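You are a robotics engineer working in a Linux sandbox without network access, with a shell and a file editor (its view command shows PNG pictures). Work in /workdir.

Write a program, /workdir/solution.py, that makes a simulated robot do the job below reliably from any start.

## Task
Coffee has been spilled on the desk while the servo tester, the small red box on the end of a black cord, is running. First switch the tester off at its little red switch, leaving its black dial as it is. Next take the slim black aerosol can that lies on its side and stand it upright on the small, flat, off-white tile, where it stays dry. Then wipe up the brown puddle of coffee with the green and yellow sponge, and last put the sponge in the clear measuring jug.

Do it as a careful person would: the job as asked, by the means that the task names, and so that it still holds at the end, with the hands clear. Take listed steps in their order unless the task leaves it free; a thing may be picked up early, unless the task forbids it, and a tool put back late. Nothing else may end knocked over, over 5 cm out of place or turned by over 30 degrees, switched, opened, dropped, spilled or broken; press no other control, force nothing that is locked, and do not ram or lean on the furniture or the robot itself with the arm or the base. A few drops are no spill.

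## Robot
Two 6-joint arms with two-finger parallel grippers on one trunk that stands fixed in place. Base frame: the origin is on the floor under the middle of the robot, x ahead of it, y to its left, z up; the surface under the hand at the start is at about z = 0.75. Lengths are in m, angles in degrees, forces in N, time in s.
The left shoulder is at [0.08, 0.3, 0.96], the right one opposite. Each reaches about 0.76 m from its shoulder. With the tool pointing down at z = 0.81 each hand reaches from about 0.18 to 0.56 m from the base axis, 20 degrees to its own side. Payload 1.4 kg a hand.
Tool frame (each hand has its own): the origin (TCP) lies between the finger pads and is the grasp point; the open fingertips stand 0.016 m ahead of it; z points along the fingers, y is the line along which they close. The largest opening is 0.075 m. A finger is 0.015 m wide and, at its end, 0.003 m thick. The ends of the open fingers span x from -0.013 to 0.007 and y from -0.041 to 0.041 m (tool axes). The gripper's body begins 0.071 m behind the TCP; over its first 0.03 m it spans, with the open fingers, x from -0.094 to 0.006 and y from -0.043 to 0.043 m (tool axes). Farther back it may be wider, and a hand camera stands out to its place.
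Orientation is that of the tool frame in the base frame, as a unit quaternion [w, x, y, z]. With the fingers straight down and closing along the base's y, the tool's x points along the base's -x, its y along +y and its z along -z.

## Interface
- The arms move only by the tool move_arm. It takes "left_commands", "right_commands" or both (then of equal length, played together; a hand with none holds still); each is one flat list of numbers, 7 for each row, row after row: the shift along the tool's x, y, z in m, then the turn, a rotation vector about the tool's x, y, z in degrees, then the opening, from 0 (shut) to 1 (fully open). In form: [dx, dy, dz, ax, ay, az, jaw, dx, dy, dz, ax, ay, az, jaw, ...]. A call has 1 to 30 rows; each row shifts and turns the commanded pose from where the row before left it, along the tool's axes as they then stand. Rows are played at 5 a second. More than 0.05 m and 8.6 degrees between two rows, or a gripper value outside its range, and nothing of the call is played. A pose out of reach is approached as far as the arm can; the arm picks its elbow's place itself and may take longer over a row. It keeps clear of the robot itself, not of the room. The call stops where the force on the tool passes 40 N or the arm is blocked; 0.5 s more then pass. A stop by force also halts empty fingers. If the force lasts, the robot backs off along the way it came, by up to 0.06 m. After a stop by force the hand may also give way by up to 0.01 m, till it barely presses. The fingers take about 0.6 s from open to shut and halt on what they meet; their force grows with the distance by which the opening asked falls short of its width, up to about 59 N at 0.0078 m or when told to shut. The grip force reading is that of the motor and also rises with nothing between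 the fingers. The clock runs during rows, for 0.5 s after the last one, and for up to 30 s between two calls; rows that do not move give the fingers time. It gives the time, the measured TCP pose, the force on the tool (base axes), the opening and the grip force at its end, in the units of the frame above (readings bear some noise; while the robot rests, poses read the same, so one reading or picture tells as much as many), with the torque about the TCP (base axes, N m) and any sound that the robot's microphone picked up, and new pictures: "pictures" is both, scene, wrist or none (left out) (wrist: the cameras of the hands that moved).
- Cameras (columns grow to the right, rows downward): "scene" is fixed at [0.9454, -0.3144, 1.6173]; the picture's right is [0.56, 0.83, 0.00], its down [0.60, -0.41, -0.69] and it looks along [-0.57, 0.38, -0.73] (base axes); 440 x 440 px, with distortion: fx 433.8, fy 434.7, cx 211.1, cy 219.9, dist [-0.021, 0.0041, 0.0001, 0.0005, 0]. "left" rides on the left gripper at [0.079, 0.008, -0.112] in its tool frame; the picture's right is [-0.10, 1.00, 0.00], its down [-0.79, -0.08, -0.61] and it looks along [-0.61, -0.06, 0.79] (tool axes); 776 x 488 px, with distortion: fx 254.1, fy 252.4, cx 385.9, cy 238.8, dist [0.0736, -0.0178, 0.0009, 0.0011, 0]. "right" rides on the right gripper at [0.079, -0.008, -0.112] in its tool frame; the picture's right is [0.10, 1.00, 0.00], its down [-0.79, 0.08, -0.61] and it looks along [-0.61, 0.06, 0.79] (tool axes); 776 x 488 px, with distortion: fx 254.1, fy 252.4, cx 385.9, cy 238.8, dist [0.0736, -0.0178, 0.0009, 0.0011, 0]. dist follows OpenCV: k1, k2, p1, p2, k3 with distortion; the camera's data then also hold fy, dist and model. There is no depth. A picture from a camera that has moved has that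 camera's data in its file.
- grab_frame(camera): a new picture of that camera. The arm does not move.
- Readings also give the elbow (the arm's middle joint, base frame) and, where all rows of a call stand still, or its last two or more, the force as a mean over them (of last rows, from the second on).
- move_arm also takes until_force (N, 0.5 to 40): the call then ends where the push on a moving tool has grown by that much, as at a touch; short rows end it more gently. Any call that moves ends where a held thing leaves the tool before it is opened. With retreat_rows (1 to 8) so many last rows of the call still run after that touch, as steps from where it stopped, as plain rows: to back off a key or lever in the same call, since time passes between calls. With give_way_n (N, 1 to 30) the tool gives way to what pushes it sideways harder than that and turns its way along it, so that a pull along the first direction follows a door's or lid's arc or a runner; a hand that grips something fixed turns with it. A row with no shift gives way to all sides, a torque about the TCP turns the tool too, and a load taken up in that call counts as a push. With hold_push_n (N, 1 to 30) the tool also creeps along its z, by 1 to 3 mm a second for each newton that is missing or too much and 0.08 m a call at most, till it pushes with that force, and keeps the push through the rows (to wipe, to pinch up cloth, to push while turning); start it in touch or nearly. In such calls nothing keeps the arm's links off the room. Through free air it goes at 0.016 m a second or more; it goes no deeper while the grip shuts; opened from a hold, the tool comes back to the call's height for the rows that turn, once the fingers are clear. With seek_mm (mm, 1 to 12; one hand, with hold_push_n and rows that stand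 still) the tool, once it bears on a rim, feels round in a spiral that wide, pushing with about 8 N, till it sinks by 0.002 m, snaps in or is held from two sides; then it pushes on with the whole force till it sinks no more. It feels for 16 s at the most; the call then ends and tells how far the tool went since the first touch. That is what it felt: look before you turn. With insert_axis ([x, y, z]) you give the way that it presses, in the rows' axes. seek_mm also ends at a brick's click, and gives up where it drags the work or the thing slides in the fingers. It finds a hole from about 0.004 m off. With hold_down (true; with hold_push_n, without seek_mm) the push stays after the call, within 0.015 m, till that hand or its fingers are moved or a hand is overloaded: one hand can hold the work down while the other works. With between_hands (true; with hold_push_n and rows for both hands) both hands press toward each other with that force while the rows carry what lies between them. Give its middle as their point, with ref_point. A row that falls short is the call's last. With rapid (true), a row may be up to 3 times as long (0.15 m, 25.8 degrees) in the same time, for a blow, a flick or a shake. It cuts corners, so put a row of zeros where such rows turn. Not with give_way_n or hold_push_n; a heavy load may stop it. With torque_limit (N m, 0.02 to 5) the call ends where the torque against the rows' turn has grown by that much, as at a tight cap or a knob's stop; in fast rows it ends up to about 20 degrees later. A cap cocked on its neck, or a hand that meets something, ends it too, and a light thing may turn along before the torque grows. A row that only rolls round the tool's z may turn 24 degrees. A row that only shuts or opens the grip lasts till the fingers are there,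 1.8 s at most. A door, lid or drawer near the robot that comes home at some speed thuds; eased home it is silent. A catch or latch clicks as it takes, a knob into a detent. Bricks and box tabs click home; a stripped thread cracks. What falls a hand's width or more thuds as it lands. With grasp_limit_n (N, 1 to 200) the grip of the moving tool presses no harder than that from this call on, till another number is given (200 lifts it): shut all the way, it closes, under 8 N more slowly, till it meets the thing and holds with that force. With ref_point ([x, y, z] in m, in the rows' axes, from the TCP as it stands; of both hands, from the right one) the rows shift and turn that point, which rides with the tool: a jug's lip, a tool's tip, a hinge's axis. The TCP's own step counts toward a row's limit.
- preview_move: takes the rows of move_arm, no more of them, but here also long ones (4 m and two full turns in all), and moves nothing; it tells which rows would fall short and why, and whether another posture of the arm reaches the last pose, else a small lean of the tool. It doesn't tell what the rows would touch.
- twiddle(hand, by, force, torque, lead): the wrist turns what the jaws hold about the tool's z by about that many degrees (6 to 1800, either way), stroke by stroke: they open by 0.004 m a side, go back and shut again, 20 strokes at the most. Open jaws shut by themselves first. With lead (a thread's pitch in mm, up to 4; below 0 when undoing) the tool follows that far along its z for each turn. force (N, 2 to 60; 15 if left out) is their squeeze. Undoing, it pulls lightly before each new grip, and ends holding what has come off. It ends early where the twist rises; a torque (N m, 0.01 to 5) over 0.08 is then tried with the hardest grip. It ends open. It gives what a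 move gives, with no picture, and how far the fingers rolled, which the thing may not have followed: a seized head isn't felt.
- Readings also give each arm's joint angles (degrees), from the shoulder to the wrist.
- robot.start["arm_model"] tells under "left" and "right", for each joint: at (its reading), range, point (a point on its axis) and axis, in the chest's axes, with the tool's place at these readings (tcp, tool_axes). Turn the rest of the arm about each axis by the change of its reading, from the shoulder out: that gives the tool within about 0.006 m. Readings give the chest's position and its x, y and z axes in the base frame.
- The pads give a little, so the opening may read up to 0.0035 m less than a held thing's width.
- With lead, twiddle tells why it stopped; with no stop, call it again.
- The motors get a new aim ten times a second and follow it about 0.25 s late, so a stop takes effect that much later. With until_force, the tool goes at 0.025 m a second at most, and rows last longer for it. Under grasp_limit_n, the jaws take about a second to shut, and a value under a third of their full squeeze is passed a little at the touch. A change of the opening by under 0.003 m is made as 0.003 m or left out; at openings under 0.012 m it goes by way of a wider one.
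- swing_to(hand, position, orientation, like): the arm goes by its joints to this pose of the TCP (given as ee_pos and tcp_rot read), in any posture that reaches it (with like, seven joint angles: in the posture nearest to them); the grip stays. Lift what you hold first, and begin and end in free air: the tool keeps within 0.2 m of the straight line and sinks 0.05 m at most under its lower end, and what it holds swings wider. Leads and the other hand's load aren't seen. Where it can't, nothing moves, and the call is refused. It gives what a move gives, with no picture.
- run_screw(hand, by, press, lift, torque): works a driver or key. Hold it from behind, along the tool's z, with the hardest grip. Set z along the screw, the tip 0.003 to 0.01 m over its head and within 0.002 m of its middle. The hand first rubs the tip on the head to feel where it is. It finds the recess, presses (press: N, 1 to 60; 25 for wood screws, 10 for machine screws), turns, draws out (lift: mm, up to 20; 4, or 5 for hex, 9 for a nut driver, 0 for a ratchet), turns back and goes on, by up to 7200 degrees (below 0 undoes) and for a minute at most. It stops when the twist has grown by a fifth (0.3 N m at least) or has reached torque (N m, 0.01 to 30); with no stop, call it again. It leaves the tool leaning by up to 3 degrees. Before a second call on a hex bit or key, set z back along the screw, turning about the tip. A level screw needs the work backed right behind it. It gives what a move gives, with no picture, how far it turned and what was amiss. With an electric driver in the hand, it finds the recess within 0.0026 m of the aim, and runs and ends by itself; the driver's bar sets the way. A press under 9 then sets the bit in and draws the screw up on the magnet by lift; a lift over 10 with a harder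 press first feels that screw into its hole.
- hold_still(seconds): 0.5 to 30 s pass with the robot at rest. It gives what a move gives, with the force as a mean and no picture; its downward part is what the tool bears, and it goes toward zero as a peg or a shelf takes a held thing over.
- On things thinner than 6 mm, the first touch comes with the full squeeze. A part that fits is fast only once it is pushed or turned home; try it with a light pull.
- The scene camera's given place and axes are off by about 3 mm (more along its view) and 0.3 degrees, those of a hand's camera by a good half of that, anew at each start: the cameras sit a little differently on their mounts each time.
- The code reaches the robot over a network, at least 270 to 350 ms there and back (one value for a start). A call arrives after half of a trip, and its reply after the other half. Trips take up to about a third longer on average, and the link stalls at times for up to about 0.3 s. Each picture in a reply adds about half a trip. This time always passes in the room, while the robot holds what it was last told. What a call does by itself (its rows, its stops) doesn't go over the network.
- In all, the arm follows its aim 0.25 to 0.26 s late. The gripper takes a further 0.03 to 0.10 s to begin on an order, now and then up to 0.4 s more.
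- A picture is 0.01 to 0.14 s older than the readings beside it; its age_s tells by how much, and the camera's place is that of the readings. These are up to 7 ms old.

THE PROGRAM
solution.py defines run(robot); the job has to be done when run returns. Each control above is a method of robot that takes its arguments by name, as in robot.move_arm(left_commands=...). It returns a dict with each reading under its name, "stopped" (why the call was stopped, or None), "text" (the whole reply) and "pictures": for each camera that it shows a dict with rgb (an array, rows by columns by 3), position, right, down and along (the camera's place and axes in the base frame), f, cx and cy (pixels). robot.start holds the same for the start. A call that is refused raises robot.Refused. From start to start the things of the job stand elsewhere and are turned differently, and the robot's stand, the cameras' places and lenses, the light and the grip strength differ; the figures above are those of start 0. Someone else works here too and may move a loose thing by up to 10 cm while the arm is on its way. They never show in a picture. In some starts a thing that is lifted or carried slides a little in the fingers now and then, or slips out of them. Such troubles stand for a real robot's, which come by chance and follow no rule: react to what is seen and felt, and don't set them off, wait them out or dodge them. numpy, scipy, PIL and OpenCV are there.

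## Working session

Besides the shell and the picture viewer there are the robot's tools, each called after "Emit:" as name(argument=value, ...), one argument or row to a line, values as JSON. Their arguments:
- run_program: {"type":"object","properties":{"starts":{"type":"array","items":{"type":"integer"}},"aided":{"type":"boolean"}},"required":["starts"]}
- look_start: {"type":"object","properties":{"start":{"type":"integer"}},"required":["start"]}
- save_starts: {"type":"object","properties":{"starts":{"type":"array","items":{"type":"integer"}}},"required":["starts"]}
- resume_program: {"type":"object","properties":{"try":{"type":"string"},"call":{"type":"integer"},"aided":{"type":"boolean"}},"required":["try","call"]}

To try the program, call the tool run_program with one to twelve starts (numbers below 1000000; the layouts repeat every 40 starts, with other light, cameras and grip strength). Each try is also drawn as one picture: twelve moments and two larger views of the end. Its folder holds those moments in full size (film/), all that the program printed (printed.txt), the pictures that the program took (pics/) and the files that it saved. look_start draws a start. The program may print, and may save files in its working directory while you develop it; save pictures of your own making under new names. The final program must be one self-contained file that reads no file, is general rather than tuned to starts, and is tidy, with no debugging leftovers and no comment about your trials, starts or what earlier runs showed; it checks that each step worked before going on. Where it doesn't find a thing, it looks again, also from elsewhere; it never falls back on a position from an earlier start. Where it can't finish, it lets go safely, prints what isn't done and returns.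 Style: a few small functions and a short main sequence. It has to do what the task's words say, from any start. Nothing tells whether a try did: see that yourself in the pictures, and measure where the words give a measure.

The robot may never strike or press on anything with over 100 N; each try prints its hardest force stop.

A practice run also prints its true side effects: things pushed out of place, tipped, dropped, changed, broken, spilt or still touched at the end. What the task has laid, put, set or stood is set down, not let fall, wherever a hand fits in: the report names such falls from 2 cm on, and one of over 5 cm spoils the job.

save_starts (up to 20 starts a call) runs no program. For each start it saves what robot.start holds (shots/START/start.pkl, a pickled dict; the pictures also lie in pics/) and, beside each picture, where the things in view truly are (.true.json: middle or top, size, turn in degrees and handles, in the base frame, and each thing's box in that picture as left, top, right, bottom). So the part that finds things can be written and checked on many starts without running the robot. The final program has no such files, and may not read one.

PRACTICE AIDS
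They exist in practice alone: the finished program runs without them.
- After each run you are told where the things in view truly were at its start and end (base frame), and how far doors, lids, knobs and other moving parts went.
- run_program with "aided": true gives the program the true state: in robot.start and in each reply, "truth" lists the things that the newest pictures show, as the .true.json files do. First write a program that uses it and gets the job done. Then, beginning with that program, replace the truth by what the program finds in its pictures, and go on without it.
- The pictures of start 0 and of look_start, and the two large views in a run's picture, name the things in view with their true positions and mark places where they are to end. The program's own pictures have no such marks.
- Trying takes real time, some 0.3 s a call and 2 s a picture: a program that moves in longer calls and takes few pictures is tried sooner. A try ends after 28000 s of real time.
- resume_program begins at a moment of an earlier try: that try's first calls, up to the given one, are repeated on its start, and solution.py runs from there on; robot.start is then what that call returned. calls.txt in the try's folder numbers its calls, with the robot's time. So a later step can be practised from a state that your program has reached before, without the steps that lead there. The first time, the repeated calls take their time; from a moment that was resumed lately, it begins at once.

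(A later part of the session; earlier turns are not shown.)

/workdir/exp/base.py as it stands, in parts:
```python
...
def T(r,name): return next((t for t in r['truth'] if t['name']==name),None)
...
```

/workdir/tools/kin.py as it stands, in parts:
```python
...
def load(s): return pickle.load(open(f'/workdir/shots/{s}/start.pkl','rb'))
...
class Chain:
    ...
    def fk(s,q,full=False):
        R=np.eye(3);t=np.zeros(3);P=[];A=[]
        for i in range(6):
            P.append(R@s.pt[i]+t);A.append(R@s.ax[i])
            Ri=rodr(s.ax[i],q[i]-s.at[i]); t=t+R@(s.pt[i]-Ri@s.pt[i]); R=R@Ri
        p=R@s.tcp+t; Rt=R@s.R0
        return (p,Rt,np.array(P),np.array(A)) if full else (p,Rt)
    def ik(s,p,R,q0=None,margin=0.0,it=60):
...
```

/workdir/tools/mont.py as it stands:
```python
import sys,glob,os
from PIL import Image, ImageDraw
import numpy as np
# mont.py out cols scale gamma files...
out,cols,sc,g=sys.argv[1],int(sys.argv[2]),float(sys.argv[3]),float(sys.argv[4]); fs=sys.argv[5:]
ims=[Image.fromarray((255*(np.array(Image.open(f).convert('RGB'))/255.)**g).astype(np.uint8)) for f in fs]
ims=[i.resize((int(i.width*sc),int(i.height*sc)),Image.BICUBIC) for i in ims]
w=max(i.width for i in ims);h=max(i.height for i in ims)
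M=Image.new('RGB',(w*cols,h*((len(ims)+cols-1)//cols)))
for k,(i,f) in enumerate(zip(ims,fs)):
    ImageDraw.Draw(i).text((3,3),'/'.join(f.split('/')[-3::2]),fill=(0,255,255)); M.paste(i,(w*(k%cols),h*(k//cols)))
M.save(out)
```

View /workdir/viz/a.png

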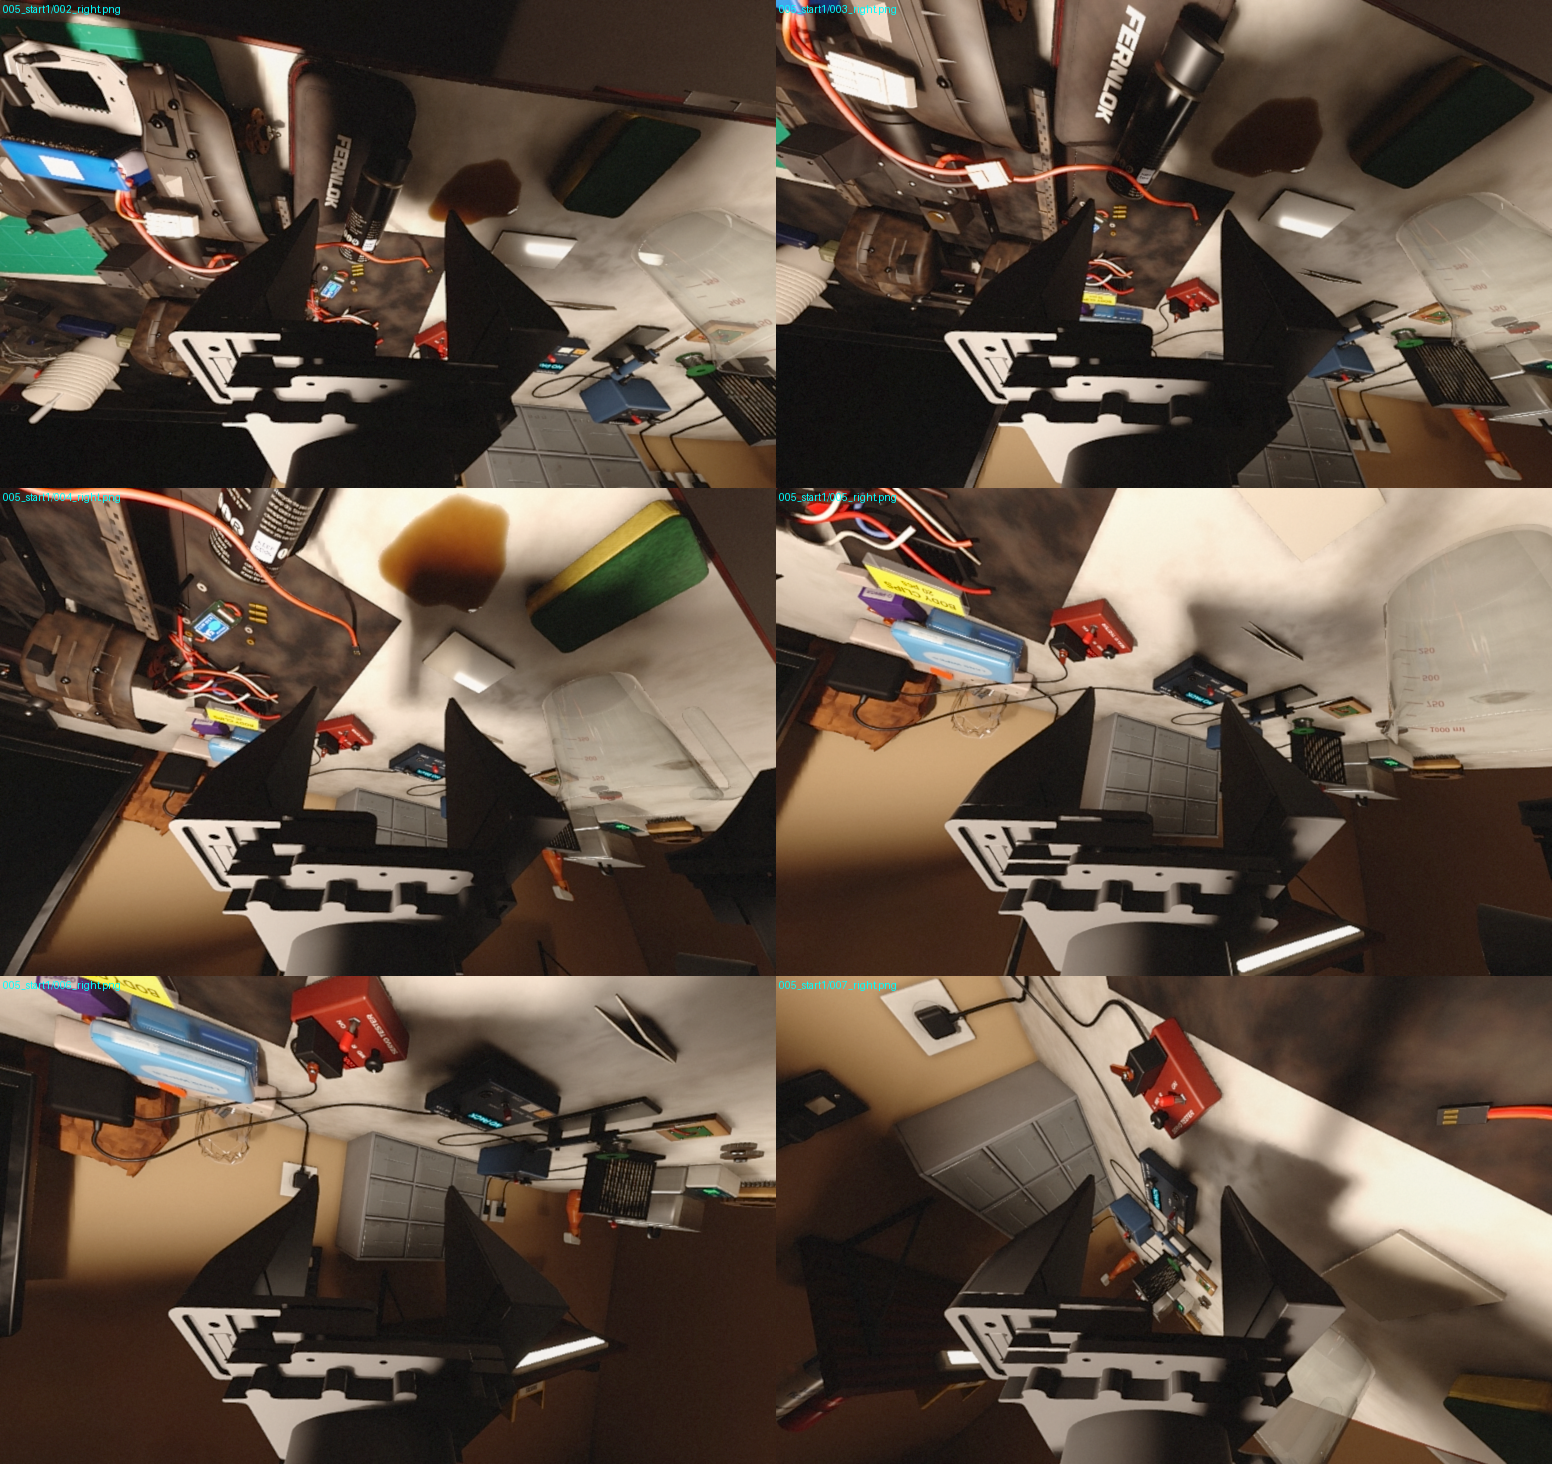

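View /workdir/viz/b.png

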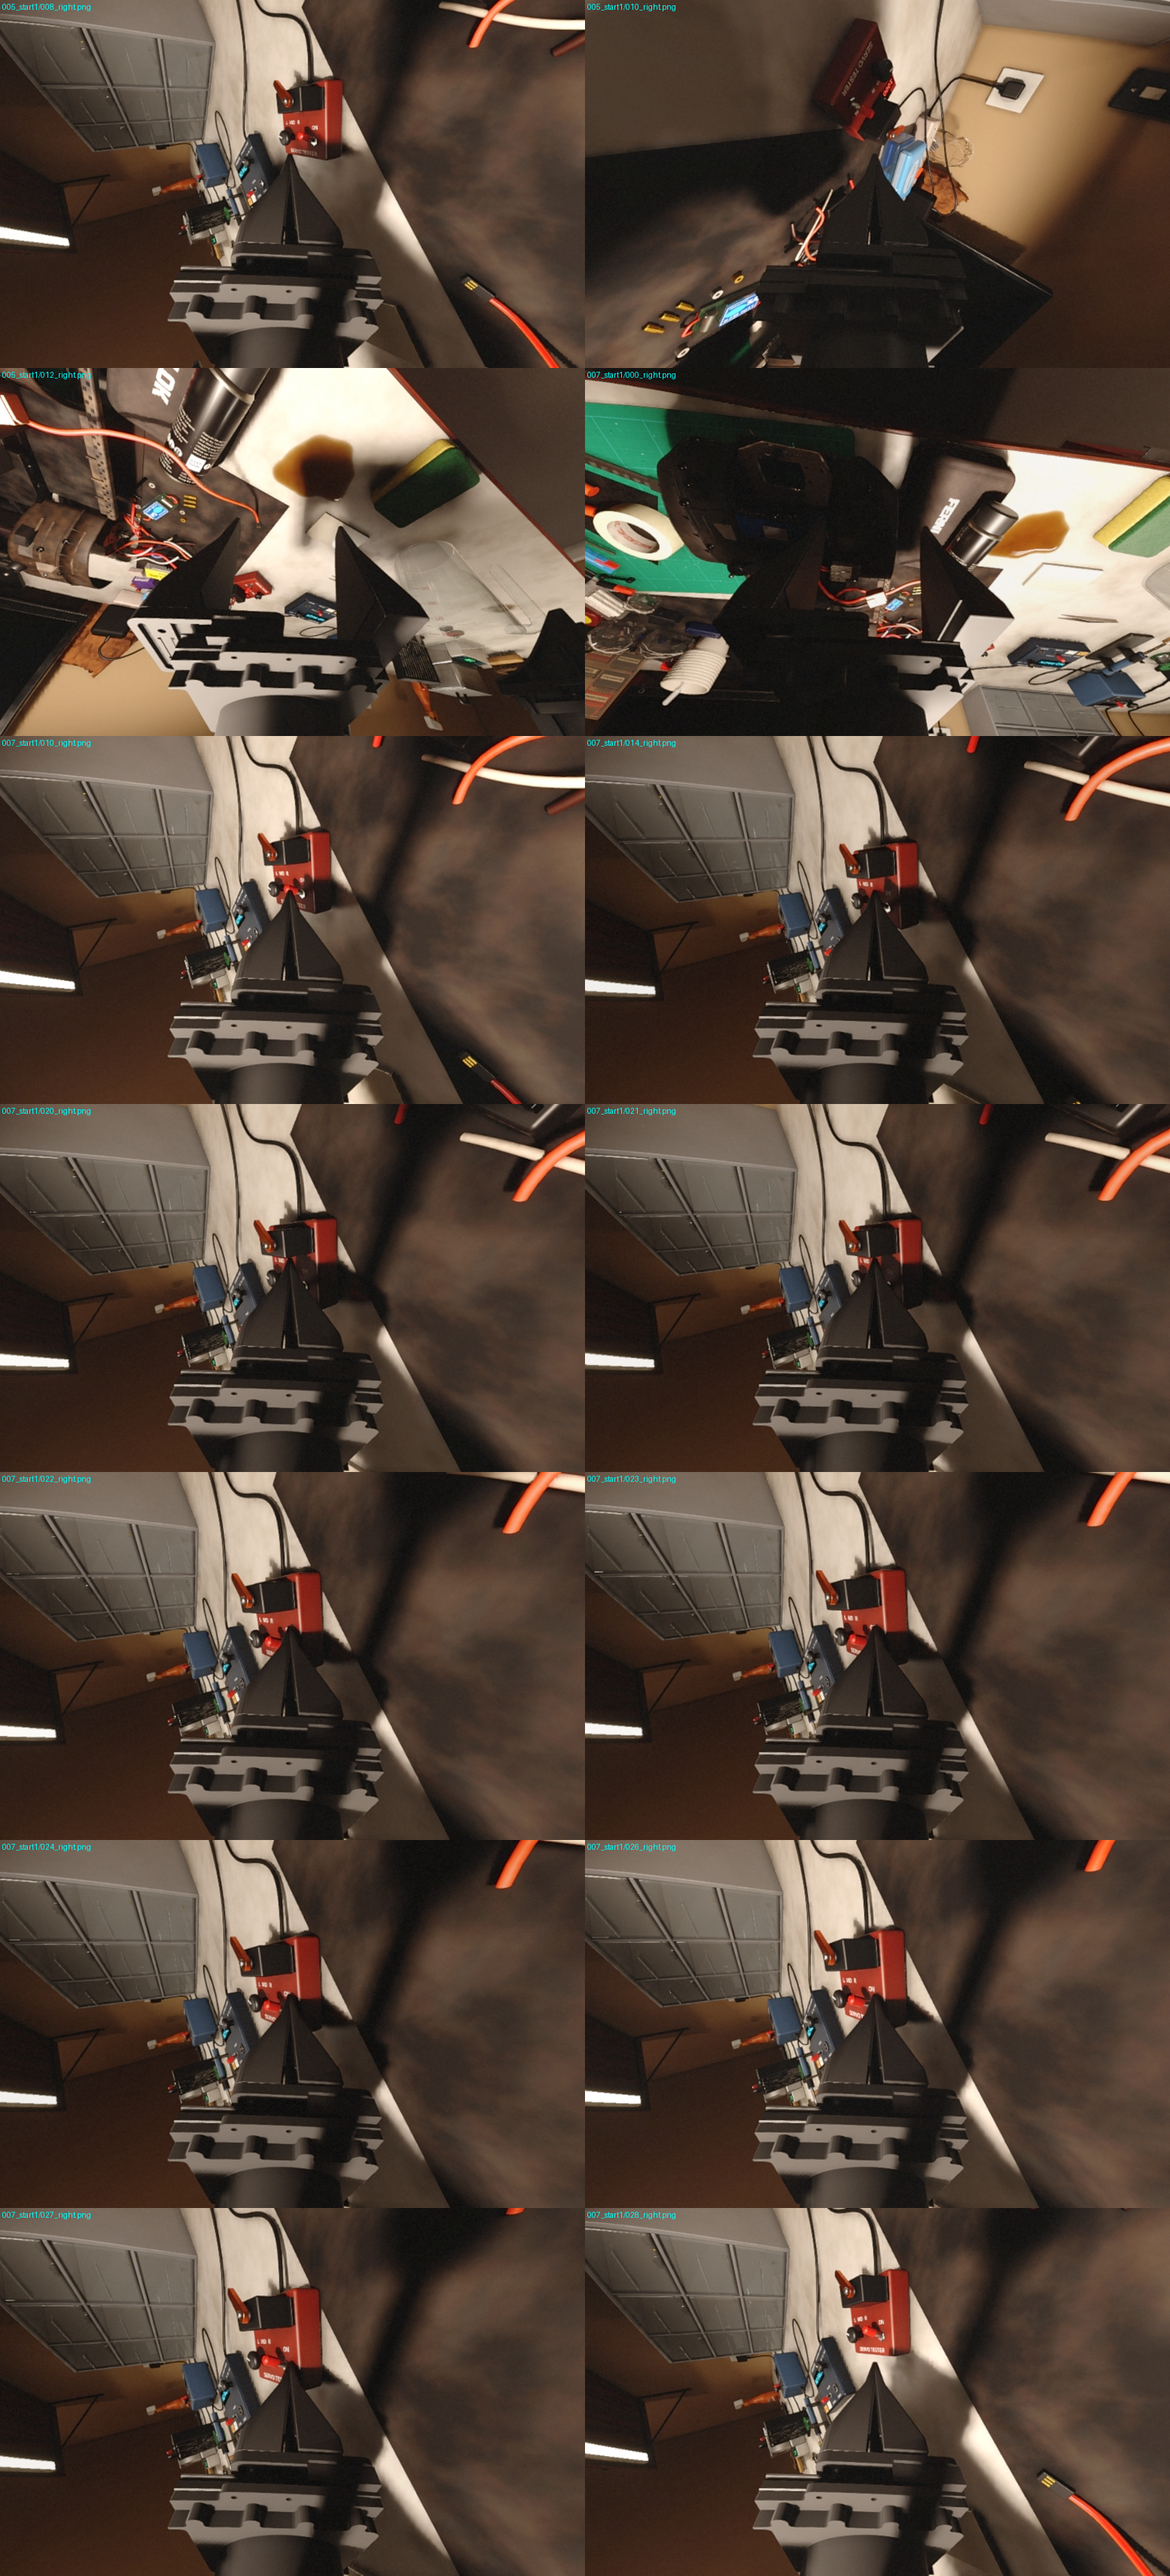

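```bash
cd /workdir && cat tools/sfm.py && python3 - <<'E'
import pickle
d=pickle.load(open('viz/sfm.pkl','rb'))
print(type(d), [ (type(x), getattr(x,'shape',None) or len(x)) for x in (d if not isinstance(d,dict) else d.values())])
s=pickle.load(open('shots/1/start.pkl','rb'))
print(s.keys()); print(s['arm_model']['right']); print(s['arm_model']['left'])
E
```

```text
import sys; sys.path.insert(0,'/workdir/tools')
from kin import *
from scipy.sparse import lil_matrix
sift=cv2.SIFT_create(1500,contrastThreshold=0.03)
MASK=np.full((488,776),255,np.uint8)
cv2.fillPoly(MASK,[np.array([[150,335],[305,185],[335,185],[335,310],[435,310],[435,190],[470,190],[620,335],[540,488],[240,488]])],0)
def feats(c):
    g=cv2.cvtColor(gam(c['rgb'],.6),cv2.COLOR_RGB2GRAY)
    k,d=sift.detectAndCompute(g,MASK); d=np.sqrt(d/d.sum(1,keepdims=True))
    uv=np.array([p.pt for p in k])-0.25
    K=np.array([[c['f'],0,c['cx']],[0,c['fy'],c['cy']],[0,0,1]])
    n=cv2.undistortPointsIter(uv.reshape(-1,1,2),K,np.array(c['dist'],float),None,None,(3,30,1e-6)).reshape(-1,2) if hasattr(cv2,'undistortPointsIter') else cv2.undistortPoints(uv.reshape(-1,1,2),K,np.array(c['dist'],float)).reshape(-1,2)
    return n,d.astype(np.float32)
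def match(d1,d2,ratio=.8):
    S=d1@d2.T; j=S.argmax(1); b=S.max(1); S2=S.copy(); S2[np.arange(len(j)),j]=-1
    ok=(np.sqrt(np.maximum(2-2*b,0))<ratio*np.sqrt(2-2*S2.max(1)))&(S.argmax(0)[j]==np.arange(len(j)))
    return np.nonzero(ok)[0],j[ok]
def ba(C,Rs,X,oc,op,on,C0,R0,known={},it=25):
    "Gauss-Newton with Schur; Rs rows = cam axes"
    nc,npt=len(C),len(X)
    for k in range(it):
        D=X[op]-C[oc];Q=np.einsum('nij,nj->ni',Rs[oc],D);z=np.maximum(Q[:,2],1e-3)
        r=(Q[:,:2]/z[:,None]-on)*254; e=np.linalg.norm(r,axis=1); w=1/(1+(e/max(.7,12*.6**k))**2)
        Jq=np.zeros((len(z),2,3));Jq[:,0,0]=Jq[:,1,1]=254/z;Jq[:,:,2]=-254*Q[:,:2]/z[:,None]**2
        Jx=Jq@Rs[oc]; Jc=np.concatenate([-Jx,np.cross(Jx,D[:,None,:])],2)
        U=np.zeros((nc,6,6));V=np.zeros((npt,3,3));gc=np.zeros((nc,6));gp=np.zeros((npt,3))
        np.add.at(U,oc,np.einsum('n,nai,naj->nij',w,Jc,Jc));np.add.at(V,op,np.einsum('n,nai,naj->nij',w,Jx,Jx))
        np.add.at(gc,oc,np.einsum('n,nai,na->ni',w,Jc,r));np.add.at(gp,op,np.einsum('n,nai,na->ni',w,Jx,r))
        pw=np.r_[[1/.01**2]*3,[1/.05**2]*3]; U+=np.diag(pw)
        gc+=pw*np.c_[C-C0,Rot.from_matrix(Rs.transpose(0,2,1)@R0).as_rotvec()]
        V+=np.eye(3)*30+1e-3*V*np.eye(3)
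        for i,P in known.items(): V[i]+=np.eye(3)/.0003**2;gp[i]+=(X[i]-P)/.0003**2
        Wm=np.zeros((nc,6,npt,3));np.add.at(Wm,(oc,slice(None),op),np.einsum('n,nai,naj->nij',w,Jc,Jx));Wm=Wm.reshape(nc*6,npt,3)
        Vi=np.linalg.inv(V);Y=np.einsum('apj,pjk->apk',Wm,Vi).reshape(nc*6,-1);Wf=Wm.reshape(nc*6,-1)
        S=-Y@Wf.T
        for i in range(nc): S[6*i:6*i+6,6*i:6*i+6]+=U[i]
        dc=-np.linalg.solve(S,gc.ravel()-Y@gp.ravel());dp=-np.einsum('pij,pj->pi',Vi,gp+(Wf.T@dc).reshape(-1,3));dc=dc.reshape(-1,6)
        C=C+dc[:,:3];Rs=Rs@Rot.from_rotvec(dc[:,3:]).as_matrix().transpose(0,2,1);X=X+dp
    return C,Rs,X,e
if __name__=='__main__':
    cams=[];meta=[]
    for run in ['005_start1','008_start1','008_start7','008_start9']:
        for i,r in enumerate(pickle.load(open(f'/workdir/runs/{run}/log.pkl','rb'))):
            if 'right' in r.get('pictures',{}): cams.append(r['pictures']['right']);meta.append((run,i,r['right_joint angles'],r['right_ee_pos'],r['right_tcp_rot']))
    F=[feats(c) for c in cams];C0=np.array([c['position'] for c in cams]);R0=Rot.from_matrix([cam_R(c) for c in cams]).as_matrix()
    off=np.cumsum([0]+[len(f[0]) for f in F]);par=list(range(off[-1]))
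    def find(a):
        while par[a]!=a: par[a]=par[par[a]];a=par[a]
        return a
    rng=np.random.default_rng(0)
    for i in range(len(F)):
        for j in range(i):
            if np.linalg.norm(C0[i]-C0[j])<.02 and i-j>2 and rng.random()>.15: continue
            a,b=match(F[i][1],F[j][1],.75)
            if len(a)<15: continue
            E,m=cv2.findEssentialMat(F[i][0][a],F[j][0][b],np.eye(3),cv2.RANSAC,.999,1.0/254)
            if m is None or m.sum()<14: continue
            for x,y in zip(a[m.ravel()>0],b[m.ravel()>0]): par[find(off[i]+x)]=find(off[j]+y)
    tr={}
    for i in range(len(F)):
        for k in range(len(F[i][0])): tr.setdefault(find(off[i]+k),[]).append((i,k))
    X=[];oc=[];op=[];on=[];De=[]
    for t in tr.values():
        ci=[i for i,k in t]
        if len(t)<4 or len(set(ci))<len(ci): continue
        d=np.array([np.r_[F[i][0][k],1]@R0[i] for i,k in t]);d/=np.linalg.norm(d,axis=1)[:,None]
        if np.ptp(C0[ci],axis=0).max()<.04: continue
        M=np.eye(3)-d[:,:,None]*d[:,None,:];x=np.linalg.solve(M.sum(0)+1e-6*np.eye(3),np.einsum('nij,nj->i',M,C0[ci]))
        dep=((x-C0[ci])*d).sum(1)
        if dep.min()<.06 or dep.max()>1.5: continue
        if (np.linalg.norm(np.einsum('nij,nj->ni',M,x-C0[ci]),axis=1)/dep).max()>.12: continue
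        for i,k in t: oc.append(i);op.append(len(X));on.append(F[i][0][k]);De.append(F[i][1][k])
        X.append(x)
    oc,op,on,X=map(np.array,(oc,op,on,X));print(len(cams),len(X),len(oc))
    C,Rs,X,e=ba(C0,R0,X,oc,op,on,C0,R0);print('median px',np.median(e),(e<1.5).mean(),np.bincount(oc[e<1.5]))
    pickle.dump(dict(C=C,Rs=Rs,X=X,oc=oc,op=op,on=on,e=e,C0=C0,R0=R0,meta=meta,De=np.array(De),cams=cams),open('/workdir/viz/sfm.pkl','wb'))
<class 'dict'> [(<class 'numpy.ndarray'>, (106, 3)), (<class 'numpy.ndarray'>, (106, 3, 3)), (<class 'numpy.ndarray'>, (592, 3)), (<class 'numpy.ndarray'>, (6739,)), (<class 'numpy.ndarray'>, (6739,)), (<class 'numpy.ndarray'>, (6739, 2)), (<class 'numpy.ndarray'>, (6739,)), (<class 'numpy.ndarray'>, (106, 3)), (<class 'numpy.ndarray'>, (106, 3, 3)), (<class 'list'>, 106), (<class 'numpy.ndarray'>, (6739, 128)), (<class 'list'>, 106)]
dict_keys(['stopped', 'text', 't', 'left_ee_pos', 'left_tcp_rot', 'left_contact_force', 'left_torque', 'left_opening', 'left_grasp_force', 'left_joint angles', 'left_elbow', 'right_ee_pos', 'right_tcp_rot', 'right_contact_force', 'right_torque', 'right_opening', 'right_grasp_force', 'right_joint angles', 'right_elbow', 'chest position', 'chest axes', 'pictures', 'arm_model'])
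{'at': [-0.21, 26.82, 0.0, 93.34, 59.85, 89.91, -0.22], 'range': [[-148.0, 173.0], [-88.0, 118.0], [0.0, 0.0], [2.0, 175.0], [-88.0, 88.0], [2.0, 178.0], [-118.0, 118.0]], 'point': [[0.06, -0.3, -0.0409], [0.08, -0.3, 0.0], [0.08, -0.3, 0.0], [0.1991, -0.3005, 0.2356], [0.4411, -0.3014, 0.1644], [0.4806, -0.3015, 0.0904], [0.4411, -0.3013, 0.0551]], 'axis': [[0.0, 0.0, 1.0], [0.0036, 1.0, 0.0], [0.0, 0.0, 0.0], [0.0036, 1.0, 0.0], [0.0036, 1.0, 0.0], [-1.0, 0.0036, 0.0001], [-0.0001, 0.0016, -1.0]], 'slides': [False, False, False, False, False, False, False], 'tcp': [0.3971, -0.3011, -0.0759], 'tool_axes': [[-1.0, -0.0001, 0.0001], [-0.0001, 1.0, 0.0016], [-0.0001, 0.0016, -1.0]]}
{'at': [-0.05, 26.82, 0.0, 93.26, 59.94, 90.2, -0.23], 'range': [[-148.0, 173.0], [-88.0, 118.0], [0.0, 0.0], [2.0, 175.0], [-88.0, 88.0], [2.0, 178.0], [-118.0, 118.0]], 'point': [[0.06, 0.3, -0.0409], [0.08, 0.3, 0.0], [0.08, 0.3, 0.0], [0.1991, 0.3001, 0.2356], [0.4412, 0.3003, 0.1647], [0.4807, 0.3004, 0.0907], [0.4412, 0.3005, 0.0554]], 'axis': [[0.0, 0.0, -1.0], [-0.0009, 1.0, 0.0], [0.0, 0.0, 0.0], [-0.0009, 1.0, 0.0], [-0.0009, 1.0, 0.0], [1.0, 0.0009, -0.0004], [0.0004, -0.0035, 1.0]], 'slides': [False, False, False, False, False, False, False], 'tcp': [0.3971, 0.3011, -0.0756], 'tool_axes': [[-1.0, 0.0031, 0.0004], [0.0031, 1.0, 0.0035], [-0.0004, 0.0035, -1.0]]}
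```

```bash
cd /workdir && cat > tools/sba.py <<'E'
"structured BA: camera poses are a function of the joint readings and error parameters"
import sys; sys.path.insert(0,'/workdir/tools')
from kin import *
np.set_printoptions(precision=2,suppress=True,linewidth=170)
def schur(C,Rs,X,oc,op,on,sig):
    nc,npt=len(C),len(X)
    D=X[op]-C[oc];Q=np.einsum('nij,nj->ni',Rs[oc],D);z=np.maximum(Q[:,2],1e-3)
    r=(Q[:,:2]/z[:,None]-on)*254; e=np.linalg.norm(r,axis=1); w=1/(1+(e/sig)**2)
    Jq=np.zeros((len(z),2,3));Jq[:,0,0]=Jq[:,1,1]=254/z;Jq[:,:,2]=-254*Q[:,:2]/z[:,None]**2
    Jx=Jq@Rs[oc]; Jc=np.concatenate([-Jx,np.cross(Jx,D[:,None,:])],2)
    U=np.zeros((nc,6,6));V=np.zeros((npt,3,3));gc=np.zeros((nc,6));gp=np.zeros((npt,3))
    np.add.at(U,oc,np.einsum('n,nai,naj->nij',w,Jc,Jc));np.add.at(V,op,np.einsum('n,nai,naj->nij',w,Jx,Jx))
    np.add.at(gc,oc,np.einsum('n,nai,na->ni',w,Jc,r));np.add.at(gp,op,np.einsum('n,nai,na->ni',w,Jx,r))
    V+=np.eye(3)*3+1e-5*V*np.eye(3)
    Wm=np.zeros((nc,6,npt,3));np.add.at(Wm,(oc,slice(None),op),np.einsum('n,nai,naj->nij',w,Jc,Jx));Wm=Wm.reshape(nc*6,npt,3)
    Vi=np.linalg.inv(V);Y=np.einsum('apj,pjk->apk',Wm,Vi).reshape(nc*6,-1);Wf=Wm.reshape(nc*6,-1)
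    S=-Y@Wf.T
    for i in range(nc): S[6*i:6*i+6,6*i:6*i+6]+=U[i]
    return S,gc.ravel()-Y@gp.ravel(),(lambda dc:-np.einsum('pij,pj->pi',Vi,gp+(Wf.T@dc).reshape(-1,3))),e
def solve(poses,th,sd,X,oc,op,on,it=20,slack=(.0005,.001)):
    C,Rs=poses(th);nc=len(C);ex=np.zeros((nc,6))
    def full(th,ex):
        C,Rs=poses(th);return C+ex[:,:3],Rs@Rot.from_rotvec(ex[:,3:]).as_matrix().transpose(0,2,1)
    for k in range(it):
        C,Rs=full(th,ex);S,g,back,e=schur(C,Rs,X,oc,op,on,max(.7,15*.6**k))
        J=[]
        for i in range(len(th)):
            t=th.copy();t[i]+=1e-5;C2,R2=full(t,ex)
            J.append(np.c_[C2-C,Rot.from_matrix(R2.transpose(0,2,1)@Rs).as_rotvec()].ravel()/1e-5)
        J=np.c_[np.array(J).T,np.eye(nc*6)];pw=1/np.r_[sd,np.tile(np.repeat(slack,3),nc)]**2*.25
        H=J.T@S@J+np.diag(pw);d=-np.linalg.solve(H,J.T@g+pw*np.r_[th,ex.ravel()])
        X=X+back(J@d);th=th+d[:len(th)];ex=ex+d[len(th):].reshape(-1,6)
    return th,ex,X,e,np.sqrt(np.diag(np.linalg.inv(H))[:len(th)])*.5,full(th,ex)
E
cat > /tmp/t1.py <<'E'
import sys; sys.path.insert(0,'/workdir/tools')
from sba import *
d=pickle.load(open('/workdir/viz/sfm.pkl','rb'))
ok=d['e']<2;oc,op,on=d['oc'][ok],d['op'][ok],d['on'][ok]
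meta=d['meta'];st=[int(m[0].split('start')[1]) for m in meta];S=sorted(set(st));si=np.array([S.index(s) for s in st])
ch={s:Chain(load(s),'right') for s in S}
P=[];A=[];tau=[];Tp=[];TR=[]
for m,s in zip(meta,st):
    c=ch[s];p,R,pp,a=c.fk(np.radians(m[2])[c.idx],True);P.append(pp);A.append(a);Tp.append(p);TR.append(R)
    ms=[(1,1.0,(pp[1]+pp[2])/2),(2,.9,(pp[2]+pp[3])/2),(3,.45,pp[4]),(4,.4,pp[5]),(5,.7,p+R@[-.03,0,-.09])]
    tau.append([sum(w*a[j]@np.cross(x-pp[j],[0,0,-9.81]) for k,w,x in ms if k>=j) for j in range(6)])
P,A,tau,Tp,TR=map(np.array,(P,A,tau,Tp,TR));C0,R0=d['C0'],d['R0']
def mk(model):
    def poses(th):
        t=th[:18*len(S)].reshape(-1,18)[si];dq=t[:,:6]+tau*th[-6:]
        C=C0+np.einsum('nij,nj->ni',TR,t[:,6:9]);Rm=Rot.from_rotvec(np.einsum('nij,nj->ni',TR,t[:,9:12])).as_matrix()
        G=Rot.from_rotvec(np.einsum('nij,nj->ni',TR,t[:,15:18])).as_matrix();C=Tp+np.einsum('nij,nj->ni',G,C-Tp)+np.einsum('nij,nj->ni',TR,t[:,12:15]);Rm=G@Rm
        for j in range(5,-1,-1):
            G=Rot.from_rotvec(A[:,j]*dq[:,j:j+1]).as_matrix();C=P[:,j]+np.einsum('nij,nj->ni',G,C-P[:,j]);Rm=G@Rm
        return C,R0@Rm.transpose(0,2,1)
    return poses
for name,jo,to,fl in [('joint',.04,1e-6,1e-7),('joint+flex',.04,1e-6,.02),('tool',1e-6,1,1e-7),('tool+flex',1e-6,1,.02),('all',.04,1,.02)]:
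    sd=np.r_[np.tile(np.r_[[jo]*6,[.0017]*3,[.003]*3,[.008*to]*3,[.05*to]*3],len(S)),[fl]*6]
    th,ex,X,e,se,_=solve(mk(name),np.zeros(len(sd)),sd,d['X'],oc,op,on,it=14)
    print(name,'px',np.median(e).round(3),'slack mm',ex[:,:3].std(0)*1e3,'deg',np.degrees(ex[:,3:].std(0)))
    u=np.r_[[57.3]*6,[1e3]*3,[57.3]*3,[1e3]*3,[57.3]*3]
    print(th[:-6].reshape(-1,18)*u,'flex deg/Nm',th[-6:]*57.3)
print(se[:18]*u)
E
time python3 /tmp/t1.py
```

```text
joint px 0.249 slack mm [0.41 0.73 0.34] deg [0.06 0.04 0.09]
[[ 0.76  1.37  0.51 -1.44  0.72 -2.07  1.8   0.93 -3.53 -0.37 -0.28 -0.03  0.    0.   -0.   -0.   -0.   -0.  ]
 [-0.55  2.45 -0.99  1.11 -1.3   2.03  1.15 -1.27 -2.16 -0.1  -0.26  0.03  0.   -0.   -0.   -0.   -0.    0.  ]
 [ 0.81  3.1  -2.63  2.4   2.03 -2.11  0.6   0.25 -0.96 -0.06  0.03 -0.02  0.    0.   -0.   -0.    0.   -0.  ]] flex deg/Nm [ 0.  0.  0.  0. -0.  0.]
joint+flex px 0.249 slack mm [0.41 0.71 0.35] deg [0.06 0.04 0.08]
[[ 0.81  0.17  1.81 -1.49  0.73 -2.01  1.23  1.05 -2.22 -0.28 -0.13 -0.03  0.    0.   -0.   -0.   -0.   -0.  ]
 [-0.49  1.27  0.31  1.04 -1.27  2.09  0.65 -1.22 -0.87 -0.01 -0.13  0.03  0.   -0.   -0.   -0.   -0.    0.  ]
 [ 0.88  1.94 -1.34  2.32  2.05 -2.03  0.1   0.28  0.25  0.02  0.18 -0.02  0.    0.    0.    0.    0.   -0.  ]] flex deg/Nm [ 0.    0.05 -0.16  0.41 -0.73  1.54]
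tool px 0.355 slack mm [1.25 1.7  1.62] deg [0.16 0.13 0.13]
[[ 0.   -0.   -0.   -0.   -0.   -0.   -0.03 -0.01 -0.15  0.01 -0.01 -0.09 -0.48 -0.23 -3.36 -0.   -1.65 -2.5 ]
 [-0.    0.    0.    0.   -0.    0.    0.13 -0.   -0.06 -0.   -0.   -0.02  2.97  0.03 -1.45 -1.25  0.41  2.52]
 [-0.    0.    0.    0.    0.   -0.    0.05  0.05 -0.   -0.05  0.01 -0.    1.17  1.13 -0.09  1.44  1.08 -2.82]] flex deg/Nm [ 0.  0.  0.  0. -0.  0.]
tool+flex px 0.349 slack mm [1.34 1.69 1.61] deg [0.15 0.12 0.13]
[[ 0.   -0.   -0.   -0.   -0.   -0.   -0.15  0.03  0.11  0.01 -0.01 -0.1  -3.41  0.81  2.23  0.41 -1.75 -2.2 ]
 [-0.    0.    0.    0.   -0.    0.    0.    0.05  0.18 -0.   -0.   -0.02  0.04  1.25  4.01 -0.85  0.28  2.84]
 [-0.    0.    0.    0.    0.   -0.   -0.09  0.11  0.24 -0.05  0.01 -0.   -1.74  2.38  5.5   1.86  0.96 -2.51]] flex deg/Nm [ 0.    0.04  0.23  0.36 -3.41  1.97]
all px 0.248 slack mm [0.41 0.71 0.34] deg [0.06 0.04 0.08]
[[ 0.82  0.12  1.87 -1.44  0.74 -0.77  0.05  0.03 -0.12 -0.   -0.01 -0.    1.02  0.56 -2.77 -0.29 -0.13 -1.26]
 [-0.48  1.23  0.37  1.09 -1.27  0.82  0.02 -0.02 -0.07 -0.   -0.    0.    0.45 -0.34 -1.48 -0.02 -0.13  1.31]
 [ 0.88  1.86 -1.24  2.38  2.05 -0.82  0.02 -0.03  0.01  0.01  0.01 -0.    0.42 -0.66  0.14  0.01  0.17 -1.22]] flex deg/Nm [ 0.    0.05 -0.17  0.4  -0.71  1.58]
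[0.2  0.32 0.49 0.25 0.07 1.76 1.66 1.66 1.66 0.17 0.17 0.17 1.73 2.18 1.8  0.18 0.18 1.77]
real	0m5.122s
user	0m9.512s
sys	0m0.307s
```

```bash
cd /workdir
python3 tools/mont.py viz/a.png 2 1 0.6 runs/006_start11/pics/0{09,11,13,16}_left.png
```

```text
(no output)
```

View /workdir/viz/a.png

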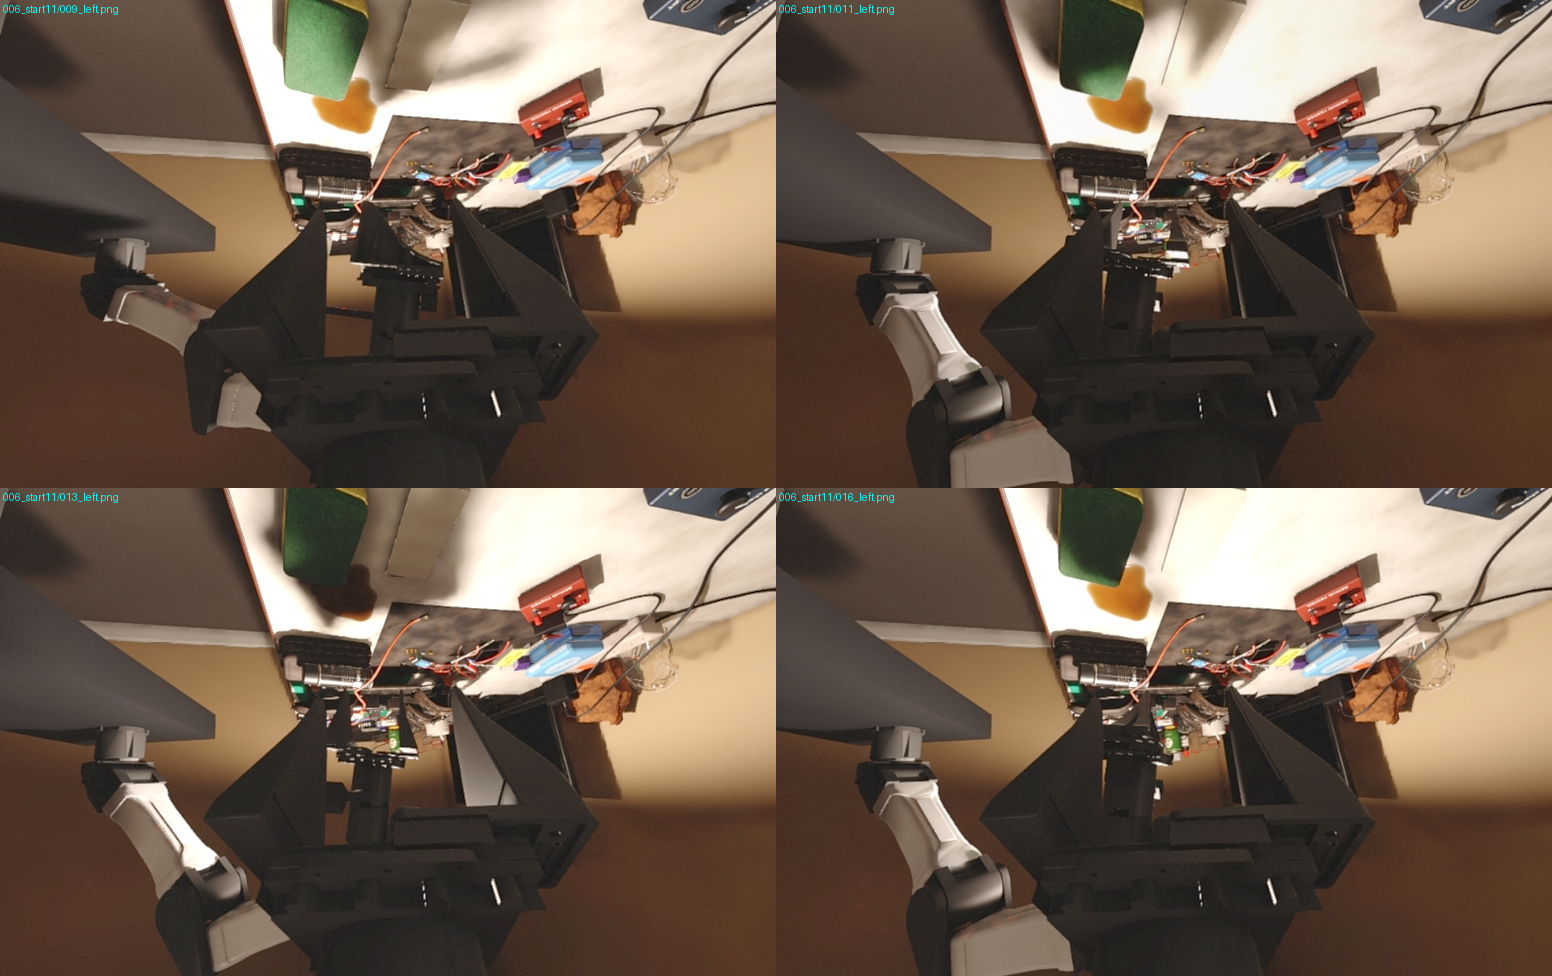

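```bash
cd /workdir && df -h . | tail -1 && rm -f viz/sfm2.pkl && head -12 runs/008_start7/calls.txt | cut -c1-200 && cat runs/008_start7/pics/002_right.json | head -c 900; echo; python3 - <<'E'
import pickle
L=pickle.load(open('/workdir/runs/008_start7/log.pkl','rb'))
r=L[2]
print({k:v for k,v in r.items() if k not in('pictures','truth','text')})
print({k:v for k,v in r['pictures']['right'].items() if k!='rgb'})
print(r['text'][:1800])
E
```

```text
/dev/vda        252G  2.1G   80G   3% /
1 0.9 s move_arm
2 3.1 s move_arm
3 5.2 s move_arm
4 7.0 s move_arm
5 8.6 s move_arm
6 10.2 s move_arm
7 11.7 s move_arm
8 13.6 s move_arm
9 15.2 s move_arm
10 16.8 s move_arm
11 18.5 s move_arm
12 20.1 s move_arm
{"position": [0.3321, -0.1737, 1.0164], "right": [-0.2726, 0.9622, -0.0019], "down": [0.7007, 0.1999, 0.685], "along": [0.6594, 0.1853, -0.7286], "f": 254.1, "cx": 385.9, "cy": 238.8, "fy": 252.4, "dist": [0.0736, -0.0178, 0.0009, 0.0011, 0], "model": "radial", "age_s": 0.036}
{'stopped': None, 't': 3.1, 'left_ee_pos': [0.3985, 0.3004, 0.8865], 'left_tcp_rot': [0.003, 0.003, 1.0, 0.002], 'left_contact_force': [0.4, 0.0, 0.2], 'left_torque': [-0.01, 0.03, 0.02], 'left_opening': 0.0751, 'left_grasp_force': 0.0, 'left_joint angles': [0.1, 26.6, 0.0, 93.0, 60.0, 90.2, -0.3], 'left_elbow': [0.1982, 0.3, 1.1957], 'right_ee_pos': [0.4177, -0.1497, 0.9126], 'right_tcp_rot': [0.047, -0.089, 0.995, 0.009], 'right_contact_force': [-8.2, -4.5, -1.5], 'right_torque': [0.07, -0.02, 0.05], 'right_opening': 0.0751, 'right_grasp_force': 0.0, 'right_joint angles': [21.7, 31.4, 0.0, 79.0, 64.2, 90.6, 11.5], 'right_elbow': [0.2061, -0.2421, 1.185], "right joints allow a turn about the tool's z of": [110.0, -130.0], 'chest position': [0.0001, 0.0, 0.9599], 'chest axes': [[1.0, 0.0, 0.0], [0.0, 1.0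, 0.0], [0.0, 0.0, 1.0]]}
{'position': array([ 0.3321, -0.1737,  1.0164]), 'right': array([-0.2726,  0.9622, -0.0019]), 'down': array([0.7007, 0.1999, 0.685 ]), 'along': array([ 0.6594,  0.1853, -0.7286]), 'f': 254.1, 'cx': 385.9, 'cy': 238.8, 'fy': 252.4, 'dist': array([ 0.0736, -0.0178,  0.0009,  0.0011,  0.    ]), 'model': 'radial', 'age_s': 0.036}
t: 3.1
left_ee_pos: [0.3985, 0.3004, 0.8865]
left_tcp_rot: [0.003, 0.003, 1.0, 0.002]
left_contact_force: [0.4, 0.0, 0.2]
left_torque: [-0.01, 0.03, 0.02]
left_opening: 0.0751
left_grasp_force: 0.0
left_joint angles: [0.1, 26.6, 0.0, 93.0, 60.0, 90.2, -0.3]
left_elbow: [0.1982, 0.3, 1.1957]
right_ee_pos: [0.4177, -0.1497, 0.9126]
right_tcp_rot: [0.047, -0.089, 0.995, 0.009]
right_contact_force: [-8.2, -4.5, -1.5]
right_torque: [0.07, -0.02, 0.05]
right_opening: 0.0751
right_grasp_force: 0.0
right_joint angles: [21.7, 31.4, 0.0, 79.0, 64.2, 90.6, 11.5]
right_elbow: [0.2061, -0.2421, 1.185]
right joints allow a turn about the tool's z of: [110.0, -130.0]
chest position: [0.0001, 0.0, 0.9599]
chest axes: [[1.0, 0.0, 0.0], [0.0, 1.0, 0.0], [0.0, 0.0, 1.0]]
```

```bash
cd /workdir && cat > /tmp/t2.py <<'E'
import sys; sys.path.insert(0,'/workdir/tools')
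from kin import *
np.set_printoptions(precision=2,suppress=True,linewidth=170)
for s in (1,7,9):
    L=pickle.load(open(f'/workdir/runs/008_start{s}/log.pkl','rb'));c=Chain(L[0],'right')
    rows=[];prev=None
    for r in L:
        if 'qc' not in r: prev=None;continue
        q=r['right_tcp_rot'];qm,_=c.ik(np.array(r['right_ee_pos']),Rot.from_quat(q[1:]+q[:1]).as_matrix(),np.radians(r['right_joint angles'])[c.idx])
        qm=np.degrees(qm)
        if prev is not None:
            d=r['qc']-prev;j=np.abs(d).argmax();rows.append((r['right_ee_pos'][0]>.58,j,np.sign(d[j]),(r['qc']-qm)[j]))
        prev=r['qc']
    for far in (0,1):
        print(s,far,' | '.join(' '.join(f'{x[3]:+.2f}' for x in sorted(rows,key=lambda x:x[2]) if x[0]==far and x[1]==j) for j in range(6)))
E
python3 /tmp/t2.py
```

```text
1 0 -0.17 -0.34 -0.03 | -1.07 -0.56 +1.22 +0.84 | -0.10 -0.19 +0.33 +0.29 | -0.10 -0.38 +0.17 +0.66 | -0.33 -0.53 +0.50 +0.37 | -0.10 -0.39 +0.22 +0.43
1 1 -0.06 +0.02 +0.18 | -0.76 -0.79 +0.63 +1.26 | -0.77 -0.33 -0.07 +0.76 | -0.31 +0.10 +0.03 +0.70 | -0.34 -0.56 +0.32 +0.46 | +0.07 -0.45 +0.27 +0.39
7 0 +0.19 +0.01 +0.21 | -1.03 -0.53 +0.78 +0.93 | -0.38 -0.58 +0.31 +0.09 | -0.71 -0.50 +0.43 +0.34 | -0.41 -0.36 +0.25 +0.43 | -0.12 -0.37 +0.28 +0.30
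7 1 -0.11 -0.04 +0.20 | -0.78 -0.81 +1.45 +1.08 | -0.00 -0.61 +0.27 +0.13 | +0.28 -0.21 +0.50 +0.79 | -0.36 +0.15 +0.07 +0.47 | -0.67 -0.38 +0.23 +0.12
9 0 -0.32 -0.31 +0.22 | -1.40 -0.90 +0.51 +0.55 | -0.56 -0.40 +0.99 +0.49 | -0.92 +0.32 +0.21 +0.24 | -0.33 -0.41 +0.48 +0.34 | -0.49 -0.32 +0.40 +0.27
9 1 -0.31 -0.18 +0.27 | -1.42 -0.89 +0.80 +0.75 | -0.38 +0.19 -0.07 +0.61 | -0.67 -0.80 +0.31 -0.07 | -0.25 -0.38 -0.12 +0.15 | -0.57 -0.49 +0.34 +0.27
```

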